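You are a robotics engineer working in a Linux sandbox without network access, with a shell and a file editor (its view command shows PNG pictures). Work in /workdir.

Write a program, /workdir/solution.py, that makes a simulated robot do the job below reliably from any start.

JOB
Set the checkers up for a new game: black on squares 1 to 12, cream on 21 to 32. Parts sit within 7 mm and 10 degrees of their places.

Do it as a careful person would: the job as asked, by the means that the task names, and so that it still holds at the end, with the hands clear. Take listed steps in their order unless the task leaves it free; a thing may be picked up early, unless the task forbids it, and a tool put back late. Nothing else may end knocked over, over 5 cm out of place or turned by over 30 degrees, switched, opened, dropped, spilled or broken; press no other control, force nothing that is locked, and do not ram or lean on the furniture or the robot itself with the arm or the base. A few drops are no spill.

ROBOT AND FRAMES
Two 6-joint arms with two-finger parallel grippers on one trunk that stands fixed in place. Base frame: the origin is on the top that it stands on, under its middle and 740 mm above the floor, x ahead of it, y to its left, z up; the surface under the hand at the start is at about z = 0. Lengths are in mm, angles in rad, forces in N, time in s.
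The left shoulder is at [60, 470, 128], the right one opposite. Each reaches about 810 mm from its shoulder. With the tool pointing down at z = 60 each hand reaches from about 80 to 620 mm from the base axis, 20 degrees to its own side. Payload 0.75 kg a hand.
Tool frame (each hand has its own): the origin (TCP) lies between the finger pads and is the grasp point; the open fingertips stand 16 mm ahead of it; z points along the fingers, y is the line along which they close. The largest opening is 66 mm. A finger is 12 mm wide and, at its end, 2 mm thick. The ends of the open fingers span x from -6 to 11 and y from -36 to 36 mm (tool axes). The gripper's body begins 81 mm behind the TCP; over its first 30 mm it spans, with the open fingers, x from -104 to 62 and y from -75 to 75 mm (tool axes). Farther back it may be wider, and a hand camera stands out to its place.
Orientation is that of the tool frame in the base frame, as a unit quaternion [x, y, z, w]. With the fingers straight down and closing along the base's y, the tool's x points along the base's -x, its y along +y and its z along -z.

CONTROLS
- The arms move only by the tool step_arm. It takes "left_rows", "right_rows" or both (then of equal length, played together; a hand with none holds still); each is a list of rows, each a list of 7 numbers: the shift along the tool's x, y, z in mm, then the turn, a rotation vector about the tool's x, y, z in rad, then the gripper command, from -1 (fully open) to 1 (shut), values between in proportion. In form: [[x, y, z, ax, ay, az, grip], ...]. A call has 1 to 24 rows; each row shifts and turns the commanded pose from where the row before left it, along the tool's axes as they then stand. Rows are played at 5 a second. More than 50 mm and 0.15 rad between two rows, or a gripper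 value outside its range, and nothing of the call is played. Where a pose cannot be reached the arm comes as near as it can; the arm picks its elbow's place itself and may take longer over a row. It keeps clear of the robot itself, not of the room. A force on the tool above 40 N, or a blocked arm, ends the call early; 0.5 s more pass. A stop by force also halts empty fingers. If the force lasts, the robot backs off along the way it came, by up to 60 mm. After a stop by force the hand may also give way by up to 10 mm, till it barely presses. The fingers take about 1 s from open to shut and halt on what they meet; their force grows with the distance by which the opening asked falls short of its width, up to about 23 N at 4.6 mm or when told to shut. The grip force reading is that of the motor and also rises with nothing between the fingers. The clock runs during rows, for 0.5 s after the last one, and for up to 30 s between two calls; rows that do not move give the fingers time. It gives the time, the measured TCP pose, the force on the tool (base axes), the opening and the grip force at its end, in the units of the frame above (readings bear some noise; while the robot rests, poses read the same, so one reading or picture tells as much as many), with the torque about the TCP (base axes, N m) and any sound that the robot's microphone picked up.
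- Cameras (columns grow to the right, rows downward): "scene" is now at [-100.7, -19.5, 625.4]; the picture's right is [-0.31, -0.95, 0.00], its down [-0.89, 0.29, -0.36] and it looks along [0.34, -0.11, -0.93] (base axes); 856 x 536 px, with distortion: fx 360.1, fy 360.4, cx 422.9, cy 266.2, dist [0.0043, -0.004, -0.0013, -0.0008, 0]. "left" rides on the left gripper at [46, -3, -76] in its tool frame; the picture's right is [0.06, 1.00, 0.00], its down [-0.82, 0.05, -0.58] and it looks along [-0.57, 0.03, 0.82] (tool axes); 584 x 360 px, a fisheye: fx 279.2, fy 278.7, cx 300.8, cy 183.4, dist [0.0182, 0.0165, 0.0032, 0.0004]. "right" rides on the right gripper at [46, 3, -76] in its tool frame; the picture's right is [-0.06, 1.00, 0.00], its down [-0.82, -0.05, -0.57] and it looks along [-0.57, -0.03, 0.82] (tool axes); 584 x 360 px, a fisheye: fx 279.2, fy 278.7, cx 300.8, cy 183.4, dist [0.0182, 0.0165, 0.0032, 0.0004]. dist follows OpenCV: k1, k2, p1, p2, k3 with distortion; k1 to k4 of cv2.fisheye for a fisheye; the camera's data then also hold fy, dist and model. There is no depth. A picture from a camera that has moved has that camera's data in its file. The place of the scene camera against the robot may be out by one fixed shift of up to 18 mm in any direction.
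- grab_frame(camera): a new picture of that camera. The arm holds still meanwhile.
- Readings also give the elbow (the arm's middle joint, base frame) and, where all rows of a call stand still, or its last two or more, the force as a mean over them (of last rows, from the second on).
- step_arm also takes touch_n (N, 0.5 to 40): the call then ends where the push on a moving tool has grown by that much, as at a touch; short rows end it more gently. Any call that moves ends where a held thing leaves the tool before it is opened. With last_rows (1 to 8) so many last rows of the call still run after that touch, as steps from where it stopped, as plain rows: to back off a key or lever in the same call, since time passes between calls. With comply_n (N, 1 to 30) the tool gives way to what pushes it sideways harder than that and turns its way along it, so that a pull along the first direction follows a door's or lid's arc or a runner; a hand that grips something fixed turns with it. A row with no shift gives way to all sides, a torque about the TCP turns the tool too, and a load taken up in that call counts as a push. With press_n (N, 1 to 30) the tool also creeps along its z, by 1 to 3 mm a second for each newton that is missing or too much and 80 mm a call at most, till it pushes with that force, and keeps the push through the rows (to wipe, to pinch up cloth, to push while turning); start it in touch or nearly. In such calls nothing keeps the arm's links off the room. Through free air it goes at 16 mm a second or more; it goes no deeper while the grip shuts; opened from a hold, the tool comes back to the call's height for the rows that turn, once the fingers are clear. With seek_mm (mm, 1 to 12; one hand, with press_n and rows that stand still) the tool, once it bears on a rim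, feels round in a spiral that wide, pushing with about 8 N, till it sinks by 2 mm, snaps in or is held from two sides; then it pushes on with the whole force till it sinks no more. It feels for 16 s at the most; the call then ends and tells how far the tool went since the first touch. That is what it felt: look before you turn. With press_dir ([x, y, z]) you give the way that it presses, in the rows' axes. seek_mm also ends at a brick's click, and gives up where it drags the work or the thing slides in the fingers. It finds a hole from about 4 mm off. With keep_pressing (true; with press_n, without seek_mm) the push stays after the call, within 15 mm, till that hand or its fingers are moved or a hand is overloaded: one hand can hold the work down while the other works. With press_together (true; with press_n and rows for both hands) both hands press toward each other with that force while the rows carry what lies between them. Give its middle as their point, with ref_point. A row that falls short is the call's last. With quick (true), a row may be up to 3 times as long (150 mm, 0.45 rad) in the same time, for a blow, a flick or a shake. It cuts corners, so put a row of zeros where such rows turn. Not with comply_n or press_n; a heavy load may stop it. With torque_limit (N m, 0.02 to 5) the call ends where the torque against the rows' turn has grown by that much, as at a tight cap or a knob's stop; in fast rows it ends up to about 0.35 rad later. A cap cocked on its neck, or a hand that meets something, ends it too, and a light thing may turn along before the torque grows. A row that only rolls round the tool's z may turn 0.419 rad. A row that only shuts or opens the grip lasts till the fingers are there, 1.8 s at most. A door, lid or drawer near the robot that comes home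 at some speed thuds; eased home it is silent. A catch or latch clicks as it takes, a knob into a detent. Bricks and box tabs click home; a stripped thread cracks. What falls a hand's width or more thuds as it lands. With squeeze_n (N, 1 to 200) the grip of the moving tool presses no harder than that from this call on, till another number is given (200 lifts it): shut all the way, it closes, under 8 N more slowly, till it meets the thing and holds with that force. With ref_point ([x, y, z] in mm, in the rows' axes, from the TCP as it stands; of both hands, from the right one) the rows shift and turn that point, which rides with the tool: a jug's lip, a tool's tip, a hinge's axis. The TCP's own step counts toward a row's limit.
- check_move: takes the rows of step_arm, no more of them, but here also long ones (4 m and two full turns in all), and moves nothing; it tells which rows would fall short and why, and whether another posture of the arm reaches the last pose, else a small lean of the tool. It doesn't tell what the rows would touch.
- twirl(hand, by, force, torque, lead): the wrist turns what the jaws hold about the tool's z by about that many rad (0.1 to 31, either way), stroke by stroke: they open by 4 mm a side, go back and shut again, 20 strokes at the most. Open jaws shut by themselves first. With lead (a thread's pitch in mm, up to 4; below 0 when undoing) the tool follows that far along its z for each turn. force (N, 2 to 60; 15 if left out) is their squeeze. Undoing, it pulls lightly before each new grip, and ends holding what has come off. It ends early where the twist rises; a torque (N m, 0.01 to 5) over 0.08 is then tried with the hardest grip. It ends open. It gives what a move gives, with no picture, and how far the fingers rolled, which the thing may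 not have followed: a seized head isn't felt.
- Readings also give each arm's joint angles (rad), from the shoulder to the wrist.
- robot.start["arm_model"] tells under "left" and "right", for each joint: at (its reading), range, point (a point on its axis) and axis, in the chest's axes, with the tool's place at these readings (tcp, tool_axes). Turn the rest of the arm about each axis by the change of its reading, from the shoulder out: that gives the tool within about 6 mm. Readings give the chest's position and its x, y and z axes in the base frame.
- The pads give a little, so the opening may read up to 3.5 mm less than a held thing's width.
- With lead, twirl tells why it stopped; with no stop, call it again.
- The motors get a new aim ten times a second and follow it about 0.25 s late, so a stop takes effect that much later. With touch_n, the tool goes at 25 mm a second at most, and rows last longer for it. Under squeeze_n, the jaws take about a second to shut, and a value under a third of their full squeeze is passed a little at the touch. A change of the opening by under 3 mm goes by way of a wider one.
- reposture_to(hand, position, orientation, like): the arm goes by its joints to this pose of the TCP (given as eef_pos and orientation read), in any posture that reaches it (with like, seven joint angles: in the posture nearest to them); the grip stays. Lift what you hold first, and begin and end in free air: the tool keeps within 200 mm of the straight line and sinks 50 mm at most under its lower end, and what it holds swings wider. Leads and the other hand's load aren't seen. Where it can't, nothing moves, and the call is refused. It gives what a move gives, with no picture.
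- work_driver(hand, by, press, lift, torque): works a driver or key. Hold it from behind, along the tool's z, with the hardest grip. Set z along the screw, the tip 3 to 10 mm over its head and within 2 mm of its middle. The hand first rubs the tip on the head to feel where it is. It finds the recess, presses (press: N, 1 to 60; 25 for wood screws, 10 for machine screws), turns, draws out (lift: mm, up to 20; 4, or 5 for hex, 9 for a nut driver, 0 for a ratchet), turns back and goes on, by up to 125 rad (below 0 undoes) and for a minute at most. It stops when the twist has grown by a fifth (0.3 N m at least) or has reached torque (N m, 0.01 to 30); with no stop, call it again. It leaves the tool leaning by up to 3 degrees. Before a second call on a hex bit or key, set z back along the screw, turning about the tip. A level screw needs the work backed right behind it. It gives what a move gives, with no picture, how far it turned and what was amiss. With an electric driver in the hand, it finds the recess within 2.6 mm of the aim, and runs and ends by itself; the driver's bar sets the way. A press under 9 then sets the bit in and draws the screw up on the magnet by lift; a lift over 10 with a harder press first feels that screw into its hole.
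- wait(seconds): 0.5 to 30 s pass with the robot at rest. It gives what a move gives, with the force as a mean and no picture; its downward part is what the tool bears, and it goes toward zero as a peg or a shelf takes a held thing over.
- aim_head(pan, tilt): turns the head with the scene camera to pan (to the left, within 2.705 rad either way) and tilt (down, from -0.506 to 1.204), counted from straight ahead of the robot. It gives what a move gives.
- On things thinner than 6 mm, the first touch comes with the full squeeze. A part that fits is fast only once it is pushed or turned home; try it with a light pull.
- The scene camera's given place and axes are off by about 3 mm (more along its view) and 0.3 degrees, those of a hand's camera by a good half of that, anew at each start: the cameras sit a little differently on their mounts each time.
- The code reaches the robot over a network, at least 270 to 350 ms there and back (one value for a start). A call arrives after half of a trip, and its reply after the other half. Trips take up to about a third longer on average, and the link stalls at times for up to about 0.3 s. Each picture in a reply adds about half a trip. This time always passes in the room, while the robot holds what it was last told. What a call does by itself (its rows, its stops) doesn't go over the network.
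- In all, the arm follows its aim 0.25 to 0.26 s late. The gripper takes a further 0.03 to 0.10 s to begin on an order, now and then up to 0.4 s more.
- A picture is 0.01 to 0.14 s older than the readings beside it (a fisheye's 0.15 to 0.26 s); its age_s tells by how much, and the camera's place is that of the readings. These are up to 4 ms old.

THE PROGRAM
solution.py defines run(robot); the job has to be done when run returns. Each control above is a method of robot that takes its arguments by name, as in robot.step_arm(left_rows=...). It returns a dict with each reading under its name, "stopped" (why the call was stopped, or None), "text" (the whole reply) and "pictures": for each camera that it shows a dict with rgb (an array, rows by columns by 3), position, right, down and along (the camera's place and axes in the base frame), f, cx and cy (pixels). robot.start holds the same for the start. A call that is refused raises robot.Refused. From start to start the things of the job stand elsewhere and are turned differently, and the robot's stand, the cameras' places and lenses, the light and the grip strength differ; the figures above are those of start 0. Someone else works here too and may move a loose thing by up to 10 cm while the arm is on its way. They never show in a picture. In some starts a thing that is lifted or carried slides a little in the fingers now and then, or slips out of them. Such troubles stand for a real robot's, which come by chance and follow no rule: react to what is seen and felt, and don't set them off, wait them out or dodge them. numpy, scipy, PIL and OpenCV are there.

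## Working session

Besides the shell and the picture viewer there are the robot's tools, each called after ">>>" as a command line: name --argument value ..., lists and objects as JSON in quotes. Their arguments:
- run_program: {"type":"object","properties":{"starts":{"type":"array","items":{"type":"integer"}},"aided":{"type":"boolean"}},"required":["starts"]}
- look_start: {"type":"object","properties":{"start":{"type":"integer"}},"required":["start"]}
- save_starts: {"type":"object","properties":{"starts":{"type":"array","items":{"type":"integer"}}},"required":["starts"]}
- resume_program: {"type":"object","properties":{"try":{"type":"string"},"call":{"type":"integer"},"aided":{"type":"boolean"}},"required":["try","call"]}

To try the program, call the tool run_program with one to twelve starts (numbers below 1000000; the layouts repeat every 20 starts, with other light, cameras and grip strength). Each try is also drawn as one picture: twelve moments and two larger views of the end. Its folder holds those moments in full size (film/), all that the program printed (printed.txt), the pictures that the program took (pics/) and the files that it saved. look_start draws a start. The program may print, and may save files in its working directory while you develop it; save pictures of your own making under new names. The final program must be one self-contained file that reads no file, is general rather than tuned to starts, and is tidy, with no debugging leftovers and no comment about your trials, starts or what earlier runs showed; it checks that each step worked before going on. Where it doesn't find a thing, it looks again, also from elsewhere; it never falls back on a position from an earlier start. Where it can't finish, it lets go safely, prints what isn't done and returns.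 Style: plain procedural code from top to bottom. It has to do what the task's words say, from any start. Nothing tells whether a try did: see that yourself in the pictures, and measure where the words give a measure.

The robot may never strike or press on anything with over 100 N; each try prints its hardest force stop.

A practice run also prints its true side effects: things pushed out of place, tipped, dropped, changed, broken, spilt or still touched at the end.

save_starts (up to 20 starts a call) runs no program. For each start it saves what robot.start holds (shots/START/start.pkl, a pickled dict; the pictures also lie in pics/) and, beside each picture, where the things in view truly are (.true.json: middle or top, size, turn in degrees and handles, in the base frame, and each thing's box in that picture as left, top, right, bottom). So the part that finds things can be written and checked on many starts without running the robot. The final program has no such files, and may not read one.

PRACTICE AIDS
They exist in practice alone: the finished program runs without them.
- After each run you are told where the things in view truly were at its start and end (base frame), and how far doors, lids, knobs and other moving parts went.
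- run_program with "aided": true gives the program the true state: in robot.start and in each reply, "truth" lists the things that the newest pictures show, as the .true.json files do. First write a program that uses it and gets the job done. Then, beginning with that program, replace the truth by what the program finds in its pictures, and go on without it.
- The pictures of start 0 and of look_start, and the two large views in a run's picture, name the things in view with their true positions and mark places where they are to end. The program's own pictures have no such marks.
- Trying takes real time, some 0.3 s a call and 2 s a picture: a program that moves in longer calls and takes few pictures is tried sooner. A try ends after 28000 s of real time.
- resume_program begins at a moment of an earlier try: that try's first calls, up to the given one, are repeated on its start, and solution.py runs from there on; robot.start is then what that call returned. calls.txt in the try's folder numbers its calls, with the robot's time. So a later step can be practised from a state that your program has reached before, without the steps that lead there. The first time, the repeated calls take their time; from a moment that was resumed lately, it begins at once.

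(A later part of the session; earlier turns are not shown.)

```bash
cd /workdir; sed -n 330,680p dev/main.py
```

```text
def nearest(men, place, reach):
    man = min(men, key=lambda man: apart(man.place, place), default=None)
    return man if man is not None and apart(man.place, place) < reach else None


def without(men, man):
    return [other for other in men if other is not man]


def is_face_up(man):
    return man.colour == "cream" or man.face > (0.17 if on_table(man.place) else 0.1)


def note_stacked(views, men):
    """Raise the places of those men that lie on top of another, as their parallax tells."""
    sightings = [(view.pose[:3, 3], find_men([view], np.zeros(3), BOARD + 5)) for view in views]
    for man in men:
        terms, shown = [], []
        for camera, seen in sightings:
            slope = (man.place - camera)[:2] / (camera[2] - MAN_HEIGHT)
            found = nearest(seen, man.place, 8)
            if found and np.hypot(*slope) < 1:
                terms += [[1, 0, slope[0]], [0, 1, slope[1]]]
                shown += [*found.place[:2]]
        if len(terms) >= 4:
            x, y, z = np.linalg.lstsq(terms, shown, rcond=None)[0]
            if z > MAN_HEIGHT / 2:
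                man.place = np.array([x, y, MAN_HEIGHT])


def find_on_edge(views, men, facing):
    """The men that stand on their edges, told by sharp outlines where the board with the other men has none.

    They, like all that are not face up, have no colour.
    """
    pitch = 0.6
    points = patch((0, 0), 0, BOARD - 3, pitch)
    cell = np.floor(points[..., :2] / SQUARE)
    local = facing * (points[..., :2] - SQUARE * (cell + 0.5))
    number = (cell.sum(-1) % 2 == 1) & (local[..., 0] > -1.5) & (local[..., 1] > 1.5)
    plain = (np.abs(local) < SQUARE / 2 - 2.5) & (np.abs(points[..., :2]) < FIELD) & ~number[..., None]
    edges, total = 0, 1e-9
    for view in views:
        grey, weight = sample_from_above(view, points, 9)
        slopes = np.stack(np.gradient(cv2.GaussianBlur(np.log(grey + 20), (0, 0), 1), pitch), -1)
        edge = np.clip(np.linalg.norm(slopes * plain, axis=-1) / 0.08 - 1, 0, 1)
        camera = view.pose[:3, 3]
        for man in men:
            top = camera + (man.place - camera) * camera[2] / (camera[2] - man.place[2] - MAN_HEIGHT)
            ends = [[round(end[i] / pitch) + len(points) // 2 for i in (1, 0)] for end in (man.place, top)]
            cv2.line(edge, *ends, 0, round(2 * (MAN_RADIUS + 3) / pitch))
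        edges, total = edges + weight * edge, total + weight
    radius = apart(patch((0, 0), 0, 17, pitch), (0, 0))
    area = cv2.filter2D(edges / total, -1, np.select([radius < 12.5, radius < 17], [1, -1]) * pitch ** 2)
    found = []
    while area.max() > 70:
        distance = apart(points, points.reshape(-1, 3)[area.argmax()])
        found.append(SimpleNamespace(place=points[(distance < 8) & (area > 0.9 * area.max())].mean(0), colour=None))
        area[distance < 2 * MAN_RADIUS] = 0
    return found


def find_bare_spots(views, men):
    """Places on the table beside the board where nothing lies."""
    spots = [turn(k * np.pi / 2) @ [BOARD + 45, along, TABLE] for k in range(4) for along in (-100, -50, 0, 50, 100)]

    def is_bare(view, spot):
        grey, seen = sample(view, patch(spot, TABLE, 25, 2))
        dark, bright = np.percentile(grey, [1, 99])
        return seen.all() and dark > max(0.75 * bright, 0.5 * np.percentile(view.grey, 90))

    return [spot for spot in spots if not nearest(men, spot, 45) and any(is_bare(view, spot) for view in views)]


# ---------------------------------------------------------------- moving a hand

def tool_pose(reply, side):
    """The pinch frame in the base frame, as the motors read it."""
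    tool = frame(Rotation.from_quat(reply[side + "_orientation"]).as_matrix(), reply[side + "_eef_pos"])
    return tool @ frame(np.eye(3), PINCH)


def new_hand(robot, side):
    """A hand's state: its commanded (aim) and read poses, and the error (twist, shift) of the readings."""
    read = tool_pose(robot.start, side)
    return SimpleNamespace(
        robot=robot, side=side, aim=read, read=read, twist=np.eye(3), shift=np.zeros(3),
        shoulder=np.add(robot.start["chest position"], robot.start["arm_model"][side]["point"][1]),
        mount=None, nominal_mount=np.linalg.inv(read) @ camera_pose(robot.start["pictures"][side]),
        asked_gap=FULL_GAP, gap=FULL_GAP, push=0.0, held=None, grip_height=None,
        board=None, facing=None, bare_spots=[], set_aside=[],
        attempt=None, failures=[], empty_grips=[])


def true_pose(hand):
    """The pinch frame in the board frame."""
    return np.linalg.inv(hand.board) @ frame(hand.twist @ hand.read[:3, :3], hand.read[:3, 3] + hand.shift)


def tip_height(hand):
    corners = [[x, y * (hand.gap / 2 + 1), 0] for x in (-PAD, PAD) for y in (-1, 1)]
    return transform(true_pose(hand), corners)[:, 2].min()


def hand_axes(hand, yaw):
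    """In the board frame, the axes of a hand that points down and is turned by yaw from the robot's x."""
    return turn(yaw - yaw_of(hand.board)) @ DOWN


def aim_for(hand, place, yaw):
    pose = hand.board @ frame(hand_axes(hand, yaw), place)
    return frame(hand.twist.T @ pose[:3, :3], pose[:3, 3] - hand.shift)


def rows_to(hand, goal, stride):
    """The rows of a straight way from the hand's aim to the goal; the wrist turns through its middle position."""
    start, goal = (pose @ frame(np.eye(3), -PINCH) for pose in (hand.aim, goal))
    yaw = np.mean([yaw_of(pose[:3, :3] @ DOWN) for pose in (start, goal)])
    middle = frame(turn(yaw) @ DOWN, (start + goal)[:3, 3] / 2)
    poses = [start, middle, goal] if start[:3, 0] @ goal[:3, 0] < 0 else [start, goal]
    rows = []
    for a, b in zip(poses, poses[1:]):
        spin = Rotation.from_matrix(a[:3, :3].T @ b[:3, :3]).as_rotvec()
        way = (b - a)[:3, 3] @ a[:3, :3]
        n = int(max(1, np.ceil(np.linalg.norm(way) / stride), np.ceil(np.linalg.norm(spin) / 0.14)))
        rows += [[*(way @ Rotation.from_rotvec(spin * i / n).as_matrix() / n), *(spin / n)] for i in range(n)]
    return rows


def with_grip(hand, rows):
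    return [[*map(float, row), 1 - 2 * hand.asked_gap / FULL_GAP] for row in rows]


def in_range(hand, place):
    return apart(aim_for(hand, place, 0.0)[:3, 3], hand.shoulder) < ARM_RANGE


def within_reach(hand, goal):
    rows = with_grip(hand, rows_to(hand, goal, 50))[:24]
    return hand.side + " hand would fall short" not in hand.robot.check_move(**{hand.side + "_rows": rows})


def drive(hand, goal, stride=30, **options):
    """Move the hand's aim to the goal; False if the move was stopped or fell short."""
    rows = with_grip(hand, rows_to(hand, goal, stride) + [np.zeros(6)])
    for i in range(0, len(rows), 24):
        reply = hand.robot.step_arm(**{hand.side + "_rows": rows[i:i + 24]}, squeeze_n=SQUEEZE, **options)
        hand.read, hand.gap = tool_pose(reply, hand.side), reply[hand.side + "_finger_gap"]
        hand.push = reply[hand.side + "_contact_force"][2]
        if reply["stopped"] or hand.side + " hand out of reach" in reply["text"]:
            hand.aim = hand.read
            return False
    hand.aim = goal
    return True


def nudge(hand, step, stride=5, **options):
    """Shift the hand's aim by a step in the board frame."""
    return drive(hand, frame(hand.aim[:3, :3], hand.aim[:3, 3] + hand.board[:3, :3] @ step), stride, **options)


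def swing_up(hand, height):
    """Lift the aim by the shoulder joint alone.

    In a straight lift the wrist would turn while the shoulder still sticks, and drag the fingers sideways.
    """
    arm = hand.aim[:3, 3] - hand.shoulder
    swing = Rotation.from_rotvec(np.cross(arm, [0, 0, height]) / apart(arm, (0, 0)) ** 2).as_matrix()
    return drive(hand, frame(swing @ hand.aim[:3, :3], hand.shoulder + swing @ arm), 10)


def set_gap(hand, gap):
    hand.asked_gap = gap
    return drive(hand, hand.aim)


def rise(hand, height):
    """Lift the aim straight up to a height over the board, if it lies lower."""
    short = height - (hand.aim[2, 3] + hand.shift[2] - hand.board[2, 3])
    return short < 1 or nudge(hand, [0, 0, short], 10)


def travel(hand, place, height, yaw=0.0):
    """Go, clear of all men, to a height over a place."""
    return rise(hand, TRAVEL_HEIGHT) and drive(hand, aim_for(hand, [*place[:2], height], yaw))


def descend(hand, place, height, yaw):
    """Lower the fingers over a place to a height, in ever shorter steps; False if they are held up."""
    for _ in range(12):
        above = tip_height(hand) - height
        if above < 0.6 or hand.push > 15:
            break
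        step = max(0.7 * above, min(above, 1.5))
        across = (place - true_pose(hand)[:3, 3])[:2] * (tip_height(hand) - place[2] > MAN_HEIGHT)
        goal = frame(aim_for(hand, place, yaw)[:3, :3], hand.aim[:3, 3] + hand.board[:3, :3] @ [*across, -step])
        if not drive(hand, goal, 5):
            return False
    return tip_height(hand) - height < 1


def lift_off(hand):
    return swing_up(hand, 20) and rise(hand, TRAVEL_HEIGHT)


def withdraw(hand):
    """Take the hand to its own side, out of the way of the other one and of the head camera."""
    rest = np.array([330, 430 if hand.side == "left" else -430, 235])
    drive(hand, frame(hand.aim[:3, :3], [*hand.aim[:2, 3], max(hand.aim[2, 3], 120)]))
    drive(hand, frame(DOWN, rest))


# ---------------------------------------------------------------- looking

def grab(robot, camera):
    return robot.grab_frame(camera=camera)["pictures"][camera]


def look(hand, leeway=18):
    """A hand picture, with the readings' error taken from the grid in it; None if the board is not where it was.

    Beside the board, where little of the grid may show, the readings stand in for it.
    """
    picture = grab(hand.robot, hand.side)
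    hand.read = camera_pose(picture) @ np.linalg.inv(hand.nominal_mount)
    expected = true_pose(hand)
    view = make_view(picture, expected @ hand.mount, hand.mount, hand.gap)
    if edges_in_sight(view) >= 60:
        if lock_on(view, leeway, 7.5, 10):
            found = hand.board @ view.pose @ np.linalg.inv(hand.mount)
            shift = found[:3, 3] - hand.read[:3, 3]
            if np.linalg.norm(shift - hand.shift) < 1.2 * leeway:
                hand.twist, hand.shift = found[:3, :3] @ hand.read[:3, :3].T, shift
                return view
        if extent(expected[:3, 3]) < FIELD + 5:
            return None
    return make_view(picture, expected @ hand.mount, hand.mount, hand.gap)


def head_view(robot):
    """A view of the head camera that is locked on the board, for which it looks about if need be; else None."""
    guess = frame(np.eye(3), [300, 0, -TABLE])
    for head in (None, (0.0, 1.1), (-0.6, 1.1), (0.6, 1.1), (0.0, 0.8)):
        if head:
            robot.aim_head(pan=head[0], tilt=head[1])
        picture = grab(robot, "scene")
        view = make_view(picture, np.linalg.inv(guess) @ camera_pose(picture))
        if lock_on(view, 450, 90, 2000):
            return view
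    return None


def find_board(hand):
    """Withdraw a hand and tell it anew where the board lies in the base frame; False if that is not to be seen."""
    withdraw(hand)
    view = head_view(hand.robot)
    if view is None:
        return False
    board = camera_pose(view.picture) @ np.linalg.inv(view.pose)
    hand.board, hand.twist, hand.shift = frame(turn(yaw_of(board)), [*board[:2, 3], -TABLE]), np.eye(3), np.zeros(3)
    return True


def calibrate(hand):
    """Measure where the hand's camera sits, over bare table; False if no such spot was found."""
    for x, y in ((110, 0), (110, -50), (110, 50), (140, -25), (0, -230), (0, 230), (60, -240), (60, 240)):
        place = [x, y, 110] @ hand.board[:3, :3]
        if hand.mount is None and within_reach(hand, aim_for(hand, place, 0.0)) and travel(hand, place, 110):
            hand.mount = measure_mount(grab(hand.robot, hand.side), hand.nominal_mount)
    return hand.mount is not None


def views_from(hand, places, height, leeway):
    """Views from places given along the robot's axes from the board's middle; None if the board has moved."""
    views = []
    for x, y in places:
        place = [x, y, height] @ hand.board[:3, :3]
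        if within_reach(hand, aim_for(hand, place, 0.0)) and travel(hand, place, height):
            views.append(look(hand, leeway))
            if views[-1] is None:
                return None
    return views


def inspect(hand, men, doubtful):
    """The men as they are after a close look at a doubtful one."""
    beyond = doubtful.place + [20, 0, 0] @ hand.board[:3, :3]
    view = travel(hand, np.clip(beyond, -3.5 * SQUARE, 3.5 * SQUARE), 45) and look(hand)
    if not view:
        return men
    others = without(men, doubtful)
    seen = [man for man in find_men([view], doubtful.place)
            if man.strength > CLEAR and not nearest(others, man.place, 6)]
    man = nearest(seen, doubtful.place, 10) or nearest(find_on_edge([view], others, hand.facing), doubtful.place, 15)
    if man and man.colour and not is_face_up(man):
        man.colour = None
    return others + [man] if man else others


def felt_nothing(hand, place):
    """Whether the fingers have twice shut on nothing at a place; glare can look like a man on edge."""
    return sum(apart(there, place) < 12 for there in hand.empty_grips) >= 2


def survey(hand):
    """All men on and round the board, and the one in the hand; None if the board has moved."""
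    if not (hand.held and is_holding(hand)):
        hand.held, hand.asked_gap = None, FULL_GAP
    high = views_from(hand, [(-100, 0)], 200, 60)
    low = high and views_from(hand, [(-75, 55), (-5, 55), (65, 55), (65, -55), (-5, -55), (-75, -55)], 85, 18)
    if not low:
        return None
    men = find_men(low, np.zeros(3), BOARD + 5)
    note_stacked(low, [man for man in men if not felt_nothing(hand, man.place)])
    hand.facing = read_facing(low, men)
    doubtful = [man for man in men if man.strength < CLEAR or (man.colour == "black" and man.face < 0.18)]
    on_edge = find_on_edge(low, men, hand.facing)
    men += on_edge
    for man in on_edge + doubtful:
        men = inspect(hand, men, man)
    men = [man for man in men if man.colour or not felt_nothing(hand, man.place)]
    men += find_men(high + low, np.array([0, 0, TABLE]), 260)
    hand.bare_spots = find_bare_spots(high + low, men)
    return men + [hand.held] if hand.held else men


def search_table(hand, men):
    """The men that the head camera sees on the table, beside those that are known."""
    withdraw(hand)
    hand.robot.aim_head(pan=0.0, tilt=1.1)
    view = head_view(hand.robot)
    seen = find_men([view], np.array([0, 0, TABLE]), 420) if view else []
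    return [man for man in seen if man.strength > CLEAR and not nearest(men, man.place, 15)]


# ---------------------------------------------------------------- choosing

def footprint(hand, place, yaw, height):
    """The ground that the fingers sweep as they shut round a place, at a height above their ends."""
    x = np.linspace(-PAD - 0.15 * height, PAD + 0.25 * height, 5)
    y = np.linspace(MAN_RADIUS, WORK_GAP / 2 + 2 + 0.3 * height, 5)
    points = np.stack(np.meshgrid(x, [*y, *-y], [0]), -1).reshape(-1, 3)
    return transform(frame(hand_axes(hand, yaw), place), points)


def room_from_men(hand, place, yaw, others):
    fingers = footprint(hand, place, yaw, MAN_HEIGHT)
    return min((apart(fingers, man.place).min() - MAN_RADIUS for man in others), default=np.inf)
```

```bash
cd /workdir; sed -n 680,1000p dev/main.py; cat dev/debug.py
```

```text
def room_from_edge(hand, place, yaw):
    """On the table, the fingers' distance from the board's wall; on the board, that from its rim."""
    if on_table(place):
        return extent(footprint(hand, place, yaw, RIM - TABLE)).min() - BOARD
    return FIELD - extent(footprint(hand, place, yaw, RIM)).max()


def failed_yaws(hand, place):
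    """The hand's turn in each attempt at a place that failed."""
    return [yaw for there, yaw in hand.failures if apart(there, place) < 8]


def choose_yaw(hand, place, others):
    """The turn of the hand that leaves the fingers most room and keeps the board in view; None if out of reach."""
    def merit(yaw):
        inward = hand_axes(hand, yaw)[:2, 0] @ place[:2] / FIELD
        edge = np.clip(room_from_edge(hand, place, yaw), -20 if on_table(place) else -1, 6)
        repeats = sum(abs(yaw - failed) < 0.4 for failed in failed_yaws(hand, place) if failed is not None)
        return min(room_from_men(hand, place, yaw, others), 8) + edge + 0.3 * inward - abs(yaw) - 2 * repeats

    yaws = sorted(np.radians(np.arange(-90, 91, 15)), key=merit, reverse=True)
    yaw = next((yaw for yaw in yaws if within_reach(hand, aim_for(hand, place, yaw))), None)
    hand.attempt = place, yaw
    return yaw


def lies_on(man, numbers, facing):
    """Whether a man lies flat on one of these squares."""
    return man.place[2] == 0 and any(apart(man.place, square_centre(number, facing)) < AT_HOME for number in numbers)


def open_homes(men, colour, facing):
    """The squares that still lack their man of this colour."""
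    return [number for number in HOMES.get(colour, [])
            if not any(man.colour == colour and lies_on(man, [number], facing) for man in men)]


def strays(men, facing):
    """The men on the board that are not at home."""
    return [man for man in men if not on_table(man.place) and not lies_on(man, HOMES.get(man.colour, []), facing)]


def places_for(hand, man, men):
    """Where a man could usefully go, as (rank, place): home if it can, else out of the way."""
    homes = [square_centre(number, hand.facing) for number in open_homes(without(men, man), man.colour, hand.facing)]
    if on_table(man.place) and man is not hand.held:
        rivals = [stray for stray in strays(men, hand.facing)
                  if stray.colour == man.colour and len(failed_yaws(hand, stray.place)) < ATTEMPTS]
        cramped = max(0, BOARD + MAN_RADIUS + 10 - extent(man.place)) / 20
        suspect = any(apart(spot, man.place) < 30 for spot in hand.set_aside)
        rank = 2 - man.strength + cramped + (not in_range(hand, man.place)) + 2 * suspect
        return [(rank, place) for place in homes] if len(homes) > len(rivals) else []
    if not homes:
        return [(-1, place) for place in hand.bare_spots]
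    places = [(-1 if man.place[2] > 0 else 0, place) for place in homes]
    if man is hand.held or not lies_on(man, MIDDLE, hand.facing):
        places += [(4, square_centre(number, hand.facing)) for number in MIDDLE]
    return places


def next_move(hand, men):
    """A man and the place to set it on; None if nothing is left that can be done."""
    moves = []
    for man in [hand.held] if hand.held else strays(men, hand.facing) + [man for man in men if on_table(man.place)]:
        for rank, place in places_for(hand, man, men):
            failures = [len(failed_yaws(hand, place)), 0 if hand.held else len(failed_yaws(hand, man.place))]
            if max(failures) < ATTEMPTS and not nearest(without(men, man), place, 2 * MAN_RADIUS + 2):
                moves.append((rank + 0.6 * sum(failures) + apart(man.place, place) / 1000, man, place))
    return min(moves, key=lambda move: move[0])[1:] if moves else None


# ---------------------------------------------------------------- moving a man

def is_holding(hand):
    return 1.5 < hand.gap < 2.3 * MAN_RADIUS


def as_expected(seen, men, place):
    """Whether no man has turned up near a place since the board was looked over."""
    return all(nearest(men, man.place, 6) for man in seen if apart(man.place, place) < 36 and man.strength > 0.35)


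def sight_man(hand, man, men):
    """Look at a man from where the hand is and note its place; False if things do not lie as they did."""
    view = look(hand)
    if view is None or man.colour is None:
        return view is not None
    seen = find_men([view], man.place)
    found = nearest(seen, man.place, 20 if on_table(man.place) else 8)
    if found is None or found.colour != man.colour:
        return False
    man.place, man.face = np.append(found.place[:2], man.place[2]), found.face
    return as_expected(seen, men, man.place)


def floor_height(hand, place, yaw):
    """The height of what lies under the fingers at a place."""
    return max(place[2], RIM) if not on_table(place) and room_from_edge(hand, place, yaw) < 0 else place[2]


def approach(hand, man, men, yaw, heights):
    """Bring the open fingers down over a man by stages, with a look at each; False if something is amiss."""
    return (travel(hand, man.place, TRAVEL_HEIGHT, yaw) and sight_man(hand, man, men)
            and all(descend(hand, man.place, height, yaw) and sight_man(hand, man, men) for height in heights))


def pick_up(hand, man, men):
    """Take a man into the fingers and lift it; False if that did not work."""
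    yaw = choose_yaw(hand, man.place, without(men, man))
    if yaw is None:
        return False
    hand.asked_gap = WORK_GAP
    if on_table(man.place):
        if not (approach(hand, man, men, yaw, [5, TABLE + 9]) and is_face_up(man)
                and descend(hand, man.place, TABLE + 5, yaw)):
            return False
        nudge(hand, [0, 0, -12], 1, touch_n=6)
    else:
        if not (approach(hand, man, men, yaw, [man.place[2] + MAN_HEIGHT + 3])
                and descend(hand, man.place, floor_height(hand, man.place, yaw) + TIP_HEIGHT, yaw)):
            return False
        swing_up(hand, 3)
    set_gap(hand, 0)
    if not is_holding(hand):
        hand.empty_grips.append(man.place)
        set_gap(hand, WORK_GAP)
        return False
    hand.held, hand.grip_height = man, true_pose(hand)[2, 3] - man.place[2]
    return lift_off(hand) and is_holding(hand)


def held_offset(hand, view, before):
    """Where the held man's middle lies in the pinch frame; as before if its rings do not show."""
    points = patch((0, 0), np.clip(hand.grip_height - MAN_HEIGHT, -MAN_HEIGHT, -2), 20, 0.4)
    man = nearest(find_rings([make_view(view.picture, hand.mount)], points, 0.05), (0, 0), 9)
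    return before if man is None else man.place * [1, 1, 0]


def let_go(hand):
    swing_up(hand, 3)
    set_gap(hand, WORK_GAP)
    hand.held = None
    return lift_off(hand)


def put_down(hand, place, men):
    """Set the held man on a place and see that it lies there; False if that did not work."""
    man, others = hand.held, without(men, hand.held)
    yaw = choose_yaw(hand, place, others)
    if yaw is None:
        return False
    axes = hand_axes(hand, yaw)
    view = travel(hand, place - 20 * axes[:, 0], TRAVEL_HEIGHT, yaw) and look(hand)
    if not (view and is_holding(hand) and as_expected(find_men([view], place), others, place)):
        return False
    offset = held_offset(hand, view, np.zeros(3))
    spot = place - axes @ offset
    view = travel(hand, spot, TRAVEL_HEIGHT, yaw) and descend(hand, spot, place[2] + MAN_HEIGHT + 3, yaw) and look(hand)
    if not (view and is_holding(hand)):
        return False
    spot = place - axes @ held_offset(hand, view, offset)
    height = max(floor_height(hand, place, yaw) + TIP_HEIGHT, place[2] + hand.grip_height + 0.3)
    if not descend(hand, spot, height, yaw):
        return False
    man.place = place
    if man.colour is None:
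        hand.set_aside.append(place)
    return let_go(hand) and sight_man(hand, man, men)


def needs_helper(hand, helper, man):
    """Whether a man lies on the table out of the hand's range, and nearer to the other one."""
    there = transform(hand.board, man.place)
    nearer = apart(there, helper.shoulder) < apart(there, hand.shoulder)
    return on_table(man.place) and not in_range(hand, man.place) and nearer


def fetch(helper, hand, man, men):
    """Have the other hand bring a far man to a bare spot beside the board; False if that did not work."""
    hand.attempt = man.place, None
    withdraw(hand)
    if not find_board(helper):
        return False
    spots = [spot for spot in hand.bare_spots if in_range(hand, spot) and in_range(helper, spot)]
    if not spots:
        return False
    spot = min(spots, key=lambda spot: apart(spot, man.place))
    side = np.sign(helper.shoulder[1])
    try:
        return (calibrate(helper) and views_from(helper, [(-100, 150 * side), (-60, 110 * side)], 100, 45)
                and pick_up(helper, man, men) and put_down(helper, spot, men))
    finally:
        leave(helper)


def leave(hand):
    """Withdraw a hand, and first set down what it holds where that was taken from."""
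    if hand.held and is_holding(hand):
        travel(hand, hand.held.place, TRAVEL_HEIGHT)
        descend(hand, hand.held.place, hand.held.place[2] + TIP_HEIGHT, 0.0)
        let_go(hand)
    lift_off(hand)
    withdraw(hand)


# ---------------------------------------------------------------- the job

def whats_left(men, facing):
    """What is not done, in words; empty if the board is set up."""
    left = ["square %d lacks its %s man" % (number, colour)
            for colour in HOMES for number in open_homes(men, colour, facing)]
    return "; ".join(left + ["a man is astray on the board" for _ in strays(men, facing)])


def move_men(hand, helper, men, move):
    """Make a move, and go on with the other men on the board as long as all goes as expected."""
    for _ in range(30):
        man, place = move
        if hand.held or not needs_helper(hand, helper, man):
            done = (hand.held or pick_up(hand, man, men)) and put_down(hand, place, men)
        else:
            done = fetch(helper, hand, man, men)
        if not done:
            hand.failures.append(hand.attempt)
            lift_off(hand)
            return
        move = next_move(hand, men)
        if not move or on_table(move[0].place):
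            return


def draw_board(hand, way):
    """Draw the board a short stretch along a way in the base frame, with the shut fingers on its bare middle."""
    middle = np.zeros(3)
    if travel(hand, middle, 60) and look(hand):
        hand.asked_gap = 0
        if travel(hand, middle, TRAVEL_HEIGHT) and descend(hand, middle, TIP_HEIGHT, 0.0):
            nudge(hand, [0, 0, -12], 1, touch_n=4)
            nudge(hand, [0, 0, -10], 2)
            nudge(hand, 25 * way / np.linalg.norm(way) @ hand.board[:3, :3], 2)
    lift_off(hand)


def set_up(hand, helper):
    """Look the board over and move men, by turns, till it is set up; returns what is not done, in words."""
    origin, left = hand.board[:3, 3], "the board could not be looked over"
    for _ in range(40):
        men = survey(hand)
        if men is not None:
            left = whats_left(men, hand.facing)
            if left and not hand.held and not next_move(hand, men):
                men += search_table(hand, men)
            move = next_move(hand, men)
            if move:
                move_men(hand, helper, men, move)
            elif left or apart(hand.board[:3, 3], origin) < MAX_CREEP:
                return left
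            else:
                left = "the board is not back in its place"
                draw_board(hand, origin - hand.board[:3, 3])
        if (men is None or not is_holding(hand)) and not find_board(hand):
            return "the board is no longer to be seen"
    return left


def run(robot):
    hand, helper = new_hand(robot, "right"), new_hand(robot, "left")
    withdraw(helper)
    if not find_board(hand):
        print("Not done: the board is not to be seen.")
        return
    if hand.board[1, 3] > 0:
        helper.board = hand.board
        hand, helper = helper, hand
    try:
        left = set_up(hand, helper) if calibrate(hand) else "the hand's camera does not show the fingers"
    except robot.Refused as refusal:
        left = "the robot refused a call (%s)" % refusal
    leave(hand)
    print("Not done: %s." % left if left else "The checkers are set up.")


# ======== debugging wrapper (development only)
import pickle, time, traceback
np.set_printoptions(suppress=True, precision=1, linewidth=200)
LOG=[]; TXT=[]; DEPTH=[0]; NCALL=[0]
def say(*a):
    TXT.append('%3d '%NCALL[0]+'  '*DEPTH[0]+' '.join(str(x) for x in a))
def fm(m):
    return None if m is None else '%s(%.1f,%.1f,%.0f|%.2f,%.2f)'%((m.colour or 'X')[0],*m.place,getattr(m,'strength',0),getattr(m,'face',0))
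def fa(x):
    if isinstance(x,SimpleNamespace):
        if hasattr(x,'colour'): return fm(x)
        if hasattr(x,'picture'): return 'view'
        return ''
    if isinstance(x,(list,tuple)) and len(x) and isinstance(x[0],SimpleNamespace): return '['+' '.join(fa(i) for i in x)+']'
    if isinstance(x,(float,np.floating)): return '%.2f'%x
    if isinstance(x,np.ndarray) and x.shape==(4,4): return 'pose%s'%x[:3,3]
    return str(x)
def wrapf(name,enter=False,args=True):
    f=globals()[name]
    def g(*a,**k):
        s=' '.join(fa(x) for x in a if not (isinstance(x,list) and len(x)>5)) if args else ''
        if enter: say('>',name,s)
        DEPTH[0]+=enter
        try: r=f(*a,**k)
        finally: DEPTH[0]-=enter
        say('<' if enter else '',name,'' if enter else s,'=',fa(r))
        return r
    globals()[name]=g
for n in ('survey','pick_up','put_down','sight_man','descend','inspect','fetch','search_table','draw_board'): wrapf(n,True)
for n in ('next_move','choose_yaw','held_offset','find_board','calibrate','as_expected','find_on_edge','whats_left'): wrapf(n)
wrapf('measure_mount',args=False)
_fm=find_men
def find_men(views,place,reach=50):
    r=_fm(views,place,reach)
    if reach==50 or len(views)>1: say('find_men',place,'=',fa(r))
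    return r
_bs=find_bare_spots
def find_bare_spots(*a):
    r=_bs(*a); say('bare',' '.join('%.0f,%.0f'%tuple(p[:2]) for p in r)); return r
_drive=drive
def drive(hand,goal,stride=30,**o):
    a=hand.aim; r=_drive(hand,goal,stride,**o)
    if hand.board is not None:
        P=true_pose(hand); tilt=np.degrees(P[:2,2])
        say('drive',(goal-a)[:3,3],'-> at',P[:3,3],'tip %.1f'%tip_height(hand),'lag',(hand.read-hand.aim)[:3,3],'tilt',tilt,'gap %.1f'%hand.gap,'push %.1f'%hand.push,'' if r else 'STOPPED')
    return r
_look=look
def look(hand,*a):
    old=hand.shift; v=_look(hand,*a); pic=LAST[0]
    vv=v or make_view(pic,true_pose(hand)@hand.mount,hand.mount,hand.gap)
    say('look #%d'%len(LOG),'LOST' if v is None else '','n',edges_in_sight(vv),'at',true_pose(hand)[:3,3],'tip %.1f'%tip_height(hand),'dshift',hand.shift-old,'twist',np.degrees(Rotation.from_matrix(hand.twist).as_rotvec()))
    LOG.append(dict(pic=pic,pose=vv.pose,ok=v is not None,mount=hand.mount,gap=hand.gap,board=hand.board,call=NCALL[0]))
    return v
LAST=[None]
class Spy:
    def __init__(s,r): s.r=r; s.start=r.start; s.Refused=r.Refused
    def __getattr__(s,n):
        f=getattr(s.r,n)
        def g(**k):
            NCALL[0]+=1
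            out=f(**k)
            if n=='grab_frame': LAST[0]=out['pictures'][k['camera']]
            if out.get('stopped'): say('!! stopped:',out['stopped'])
            if 'out of reach' in out.get('text','') and n=='step_arm': say('!! short',[l for l in out['text'].split('\n') if 'out of reach' in l])
            if n=='check_move' and 'short' in out['text']: say('!! check',out['text'][:200].replace('\n',' | '))
            for key in out:
                if 'sound' in key or 'heard' in key: say('!!',key,out[key])
            return out
        return g
_run=run
def run(robot):
    try: _run(Spy(robot))
    except Exception: print(traceback.format_exc()[-900:])
    open('trace.txt','w').write('\n'.join(TXT)+'\n')
    pickle.dump([{k:v for k,v in l.items() if k!='pic'}|{'pic':{k:(cv2.imencode('.jpg',v,[1,97])[1] if k=='rgb' else v) for k,v in l['pic'].items()}} for l in LOG],open('log.pkl','wb'))
    print('calls',NCALL[0],'surveys',sum('> survey' in t for t in TXT),'picks',sum('> pick_up' in t for t in TXT),'fails',sum(t.endswith('= False') and ('< pick_up' in t or '< put_down' in t) for t in TXT),'cpu %.0f'%time.process_time())
```

```bash
cd /workdir; cp dev/main.py dev/main_v4.py; cp dev/main.py solution.py; python -c "import ast;ast.parse(open('solution.py').read())"; cat dev/t34.py; cat dev/t15.py; cat dev/lv.py; ls runs | tail -8; du -sh runs; df -h /workdir | tail -1
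```

```text
exec(open('dev/lv.py').read())
import glob,json
def loadpic(f):
    p=json.load(open(f[:-4]+'.json')); p['rgb']=cv2.imread(f)[...,::-1].copy(); return p
if __name__=='__main__':
  for d in sorted(glob.glob('runs/03[34]_*')):
    fs=sorted(glob.glob(d+'/pics/*_scene.png')); out=[]
    for f in (fs[1],fs[-1]):
        p=loadpic(f); guess=frame(np.eye(3),[300,0,-TABLE]); v=make_view(p,np.linalg.inv(guess)@camera_pose(p))
        t=time.time(); ok=lock_on(v,450,90,2000); t=time.time()-t
        b=camera_pose(p)@np.linalg.inv(v.pose)
        out.append('%s %d/%d %s %.1f° %.1fs'%(ok,fit_grid(v,2000),edges_in_sight(v),b[:3,3].round(0),np.degrees(yaw_of(b)),t))
    print(d[5:],len(fs),' | '.join(out))
exec(open('dev/lv.py').read())
def fuse(Ls,z=5.5,reach=135,pitch=0.35):
    pts=patch((0,0),z,reach,pitch); acc=0; tot=1e-9
    for l in Ls:
        v=V(l); ch=[]
        for c in (2,1,0):
            v.grey=l['pic']['rgb'][...,c].astype(np.float32); g,seen=sample(v,pts); ch.append(g)
        s=v.pose[:3,3]-pts; w=seen*(s[...,2]**2/(s**2).sum(-1))**16
        acc=acc+w[...,None]*np.stack(ch,-1); tot=tot+w
    return np.clip(acc/tot[...,None],0,255).astype(np.uint8)[::-1,::-1].copy()
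if __name__=='__main__':
    A=load('017_start3'); B=load('017_start10')
    a=[]
    for l in A[17:]:
        v=V(l)
        if not l['ok']:
            if not lock_on(v,90,10,10): continue
            l['pose']=v.pose
        a.append(l)
    mont([fuse(a),fuse(B[20:26])],2,'pics/m.png',1,0.7)
import sys,time; sys.path.insert(0,'dev')
from main import *; from mont import *
import pickle
np.set_printoptions(suppress=True,precision=2,linewidth=200)
def load(run):
    L=pickle.load(open(f'runs/{run}/log.pkl','rb'))
    for l in L:
        if l['pic']['rgb'].ndim<3: l['pic']['rgb']=cv2.imdecode(l['pic']['rgb'],1)
    return L
def V(l): return make_view(l['pic'],l['pose'],l['mount'],l['gap'])
def rect(l,centre=(0,0),z=5.5,reach=130,pitch=0.6,mask=True):
    v=V(l); ch=[]
    for c in (2,1,0):
        v.grey=l['pic']['rgb'][...,c].astype(np.float32); g,seen=sample(v,patch(centre,z,reach,pitch)); ch.append(g)
    im=np.clip(np.stack(ch,-1),0,255).astype(np.uint8)
    if mask: im[~seen]//=3
    return im[::-1,::-1].copy()
034_start139
034_start142
035_start123
035_start136
036_start10
036_start3
036_start5
036_start56
1.7G	runs
/dev/vda        252G  3.3G   78G   4% /
```

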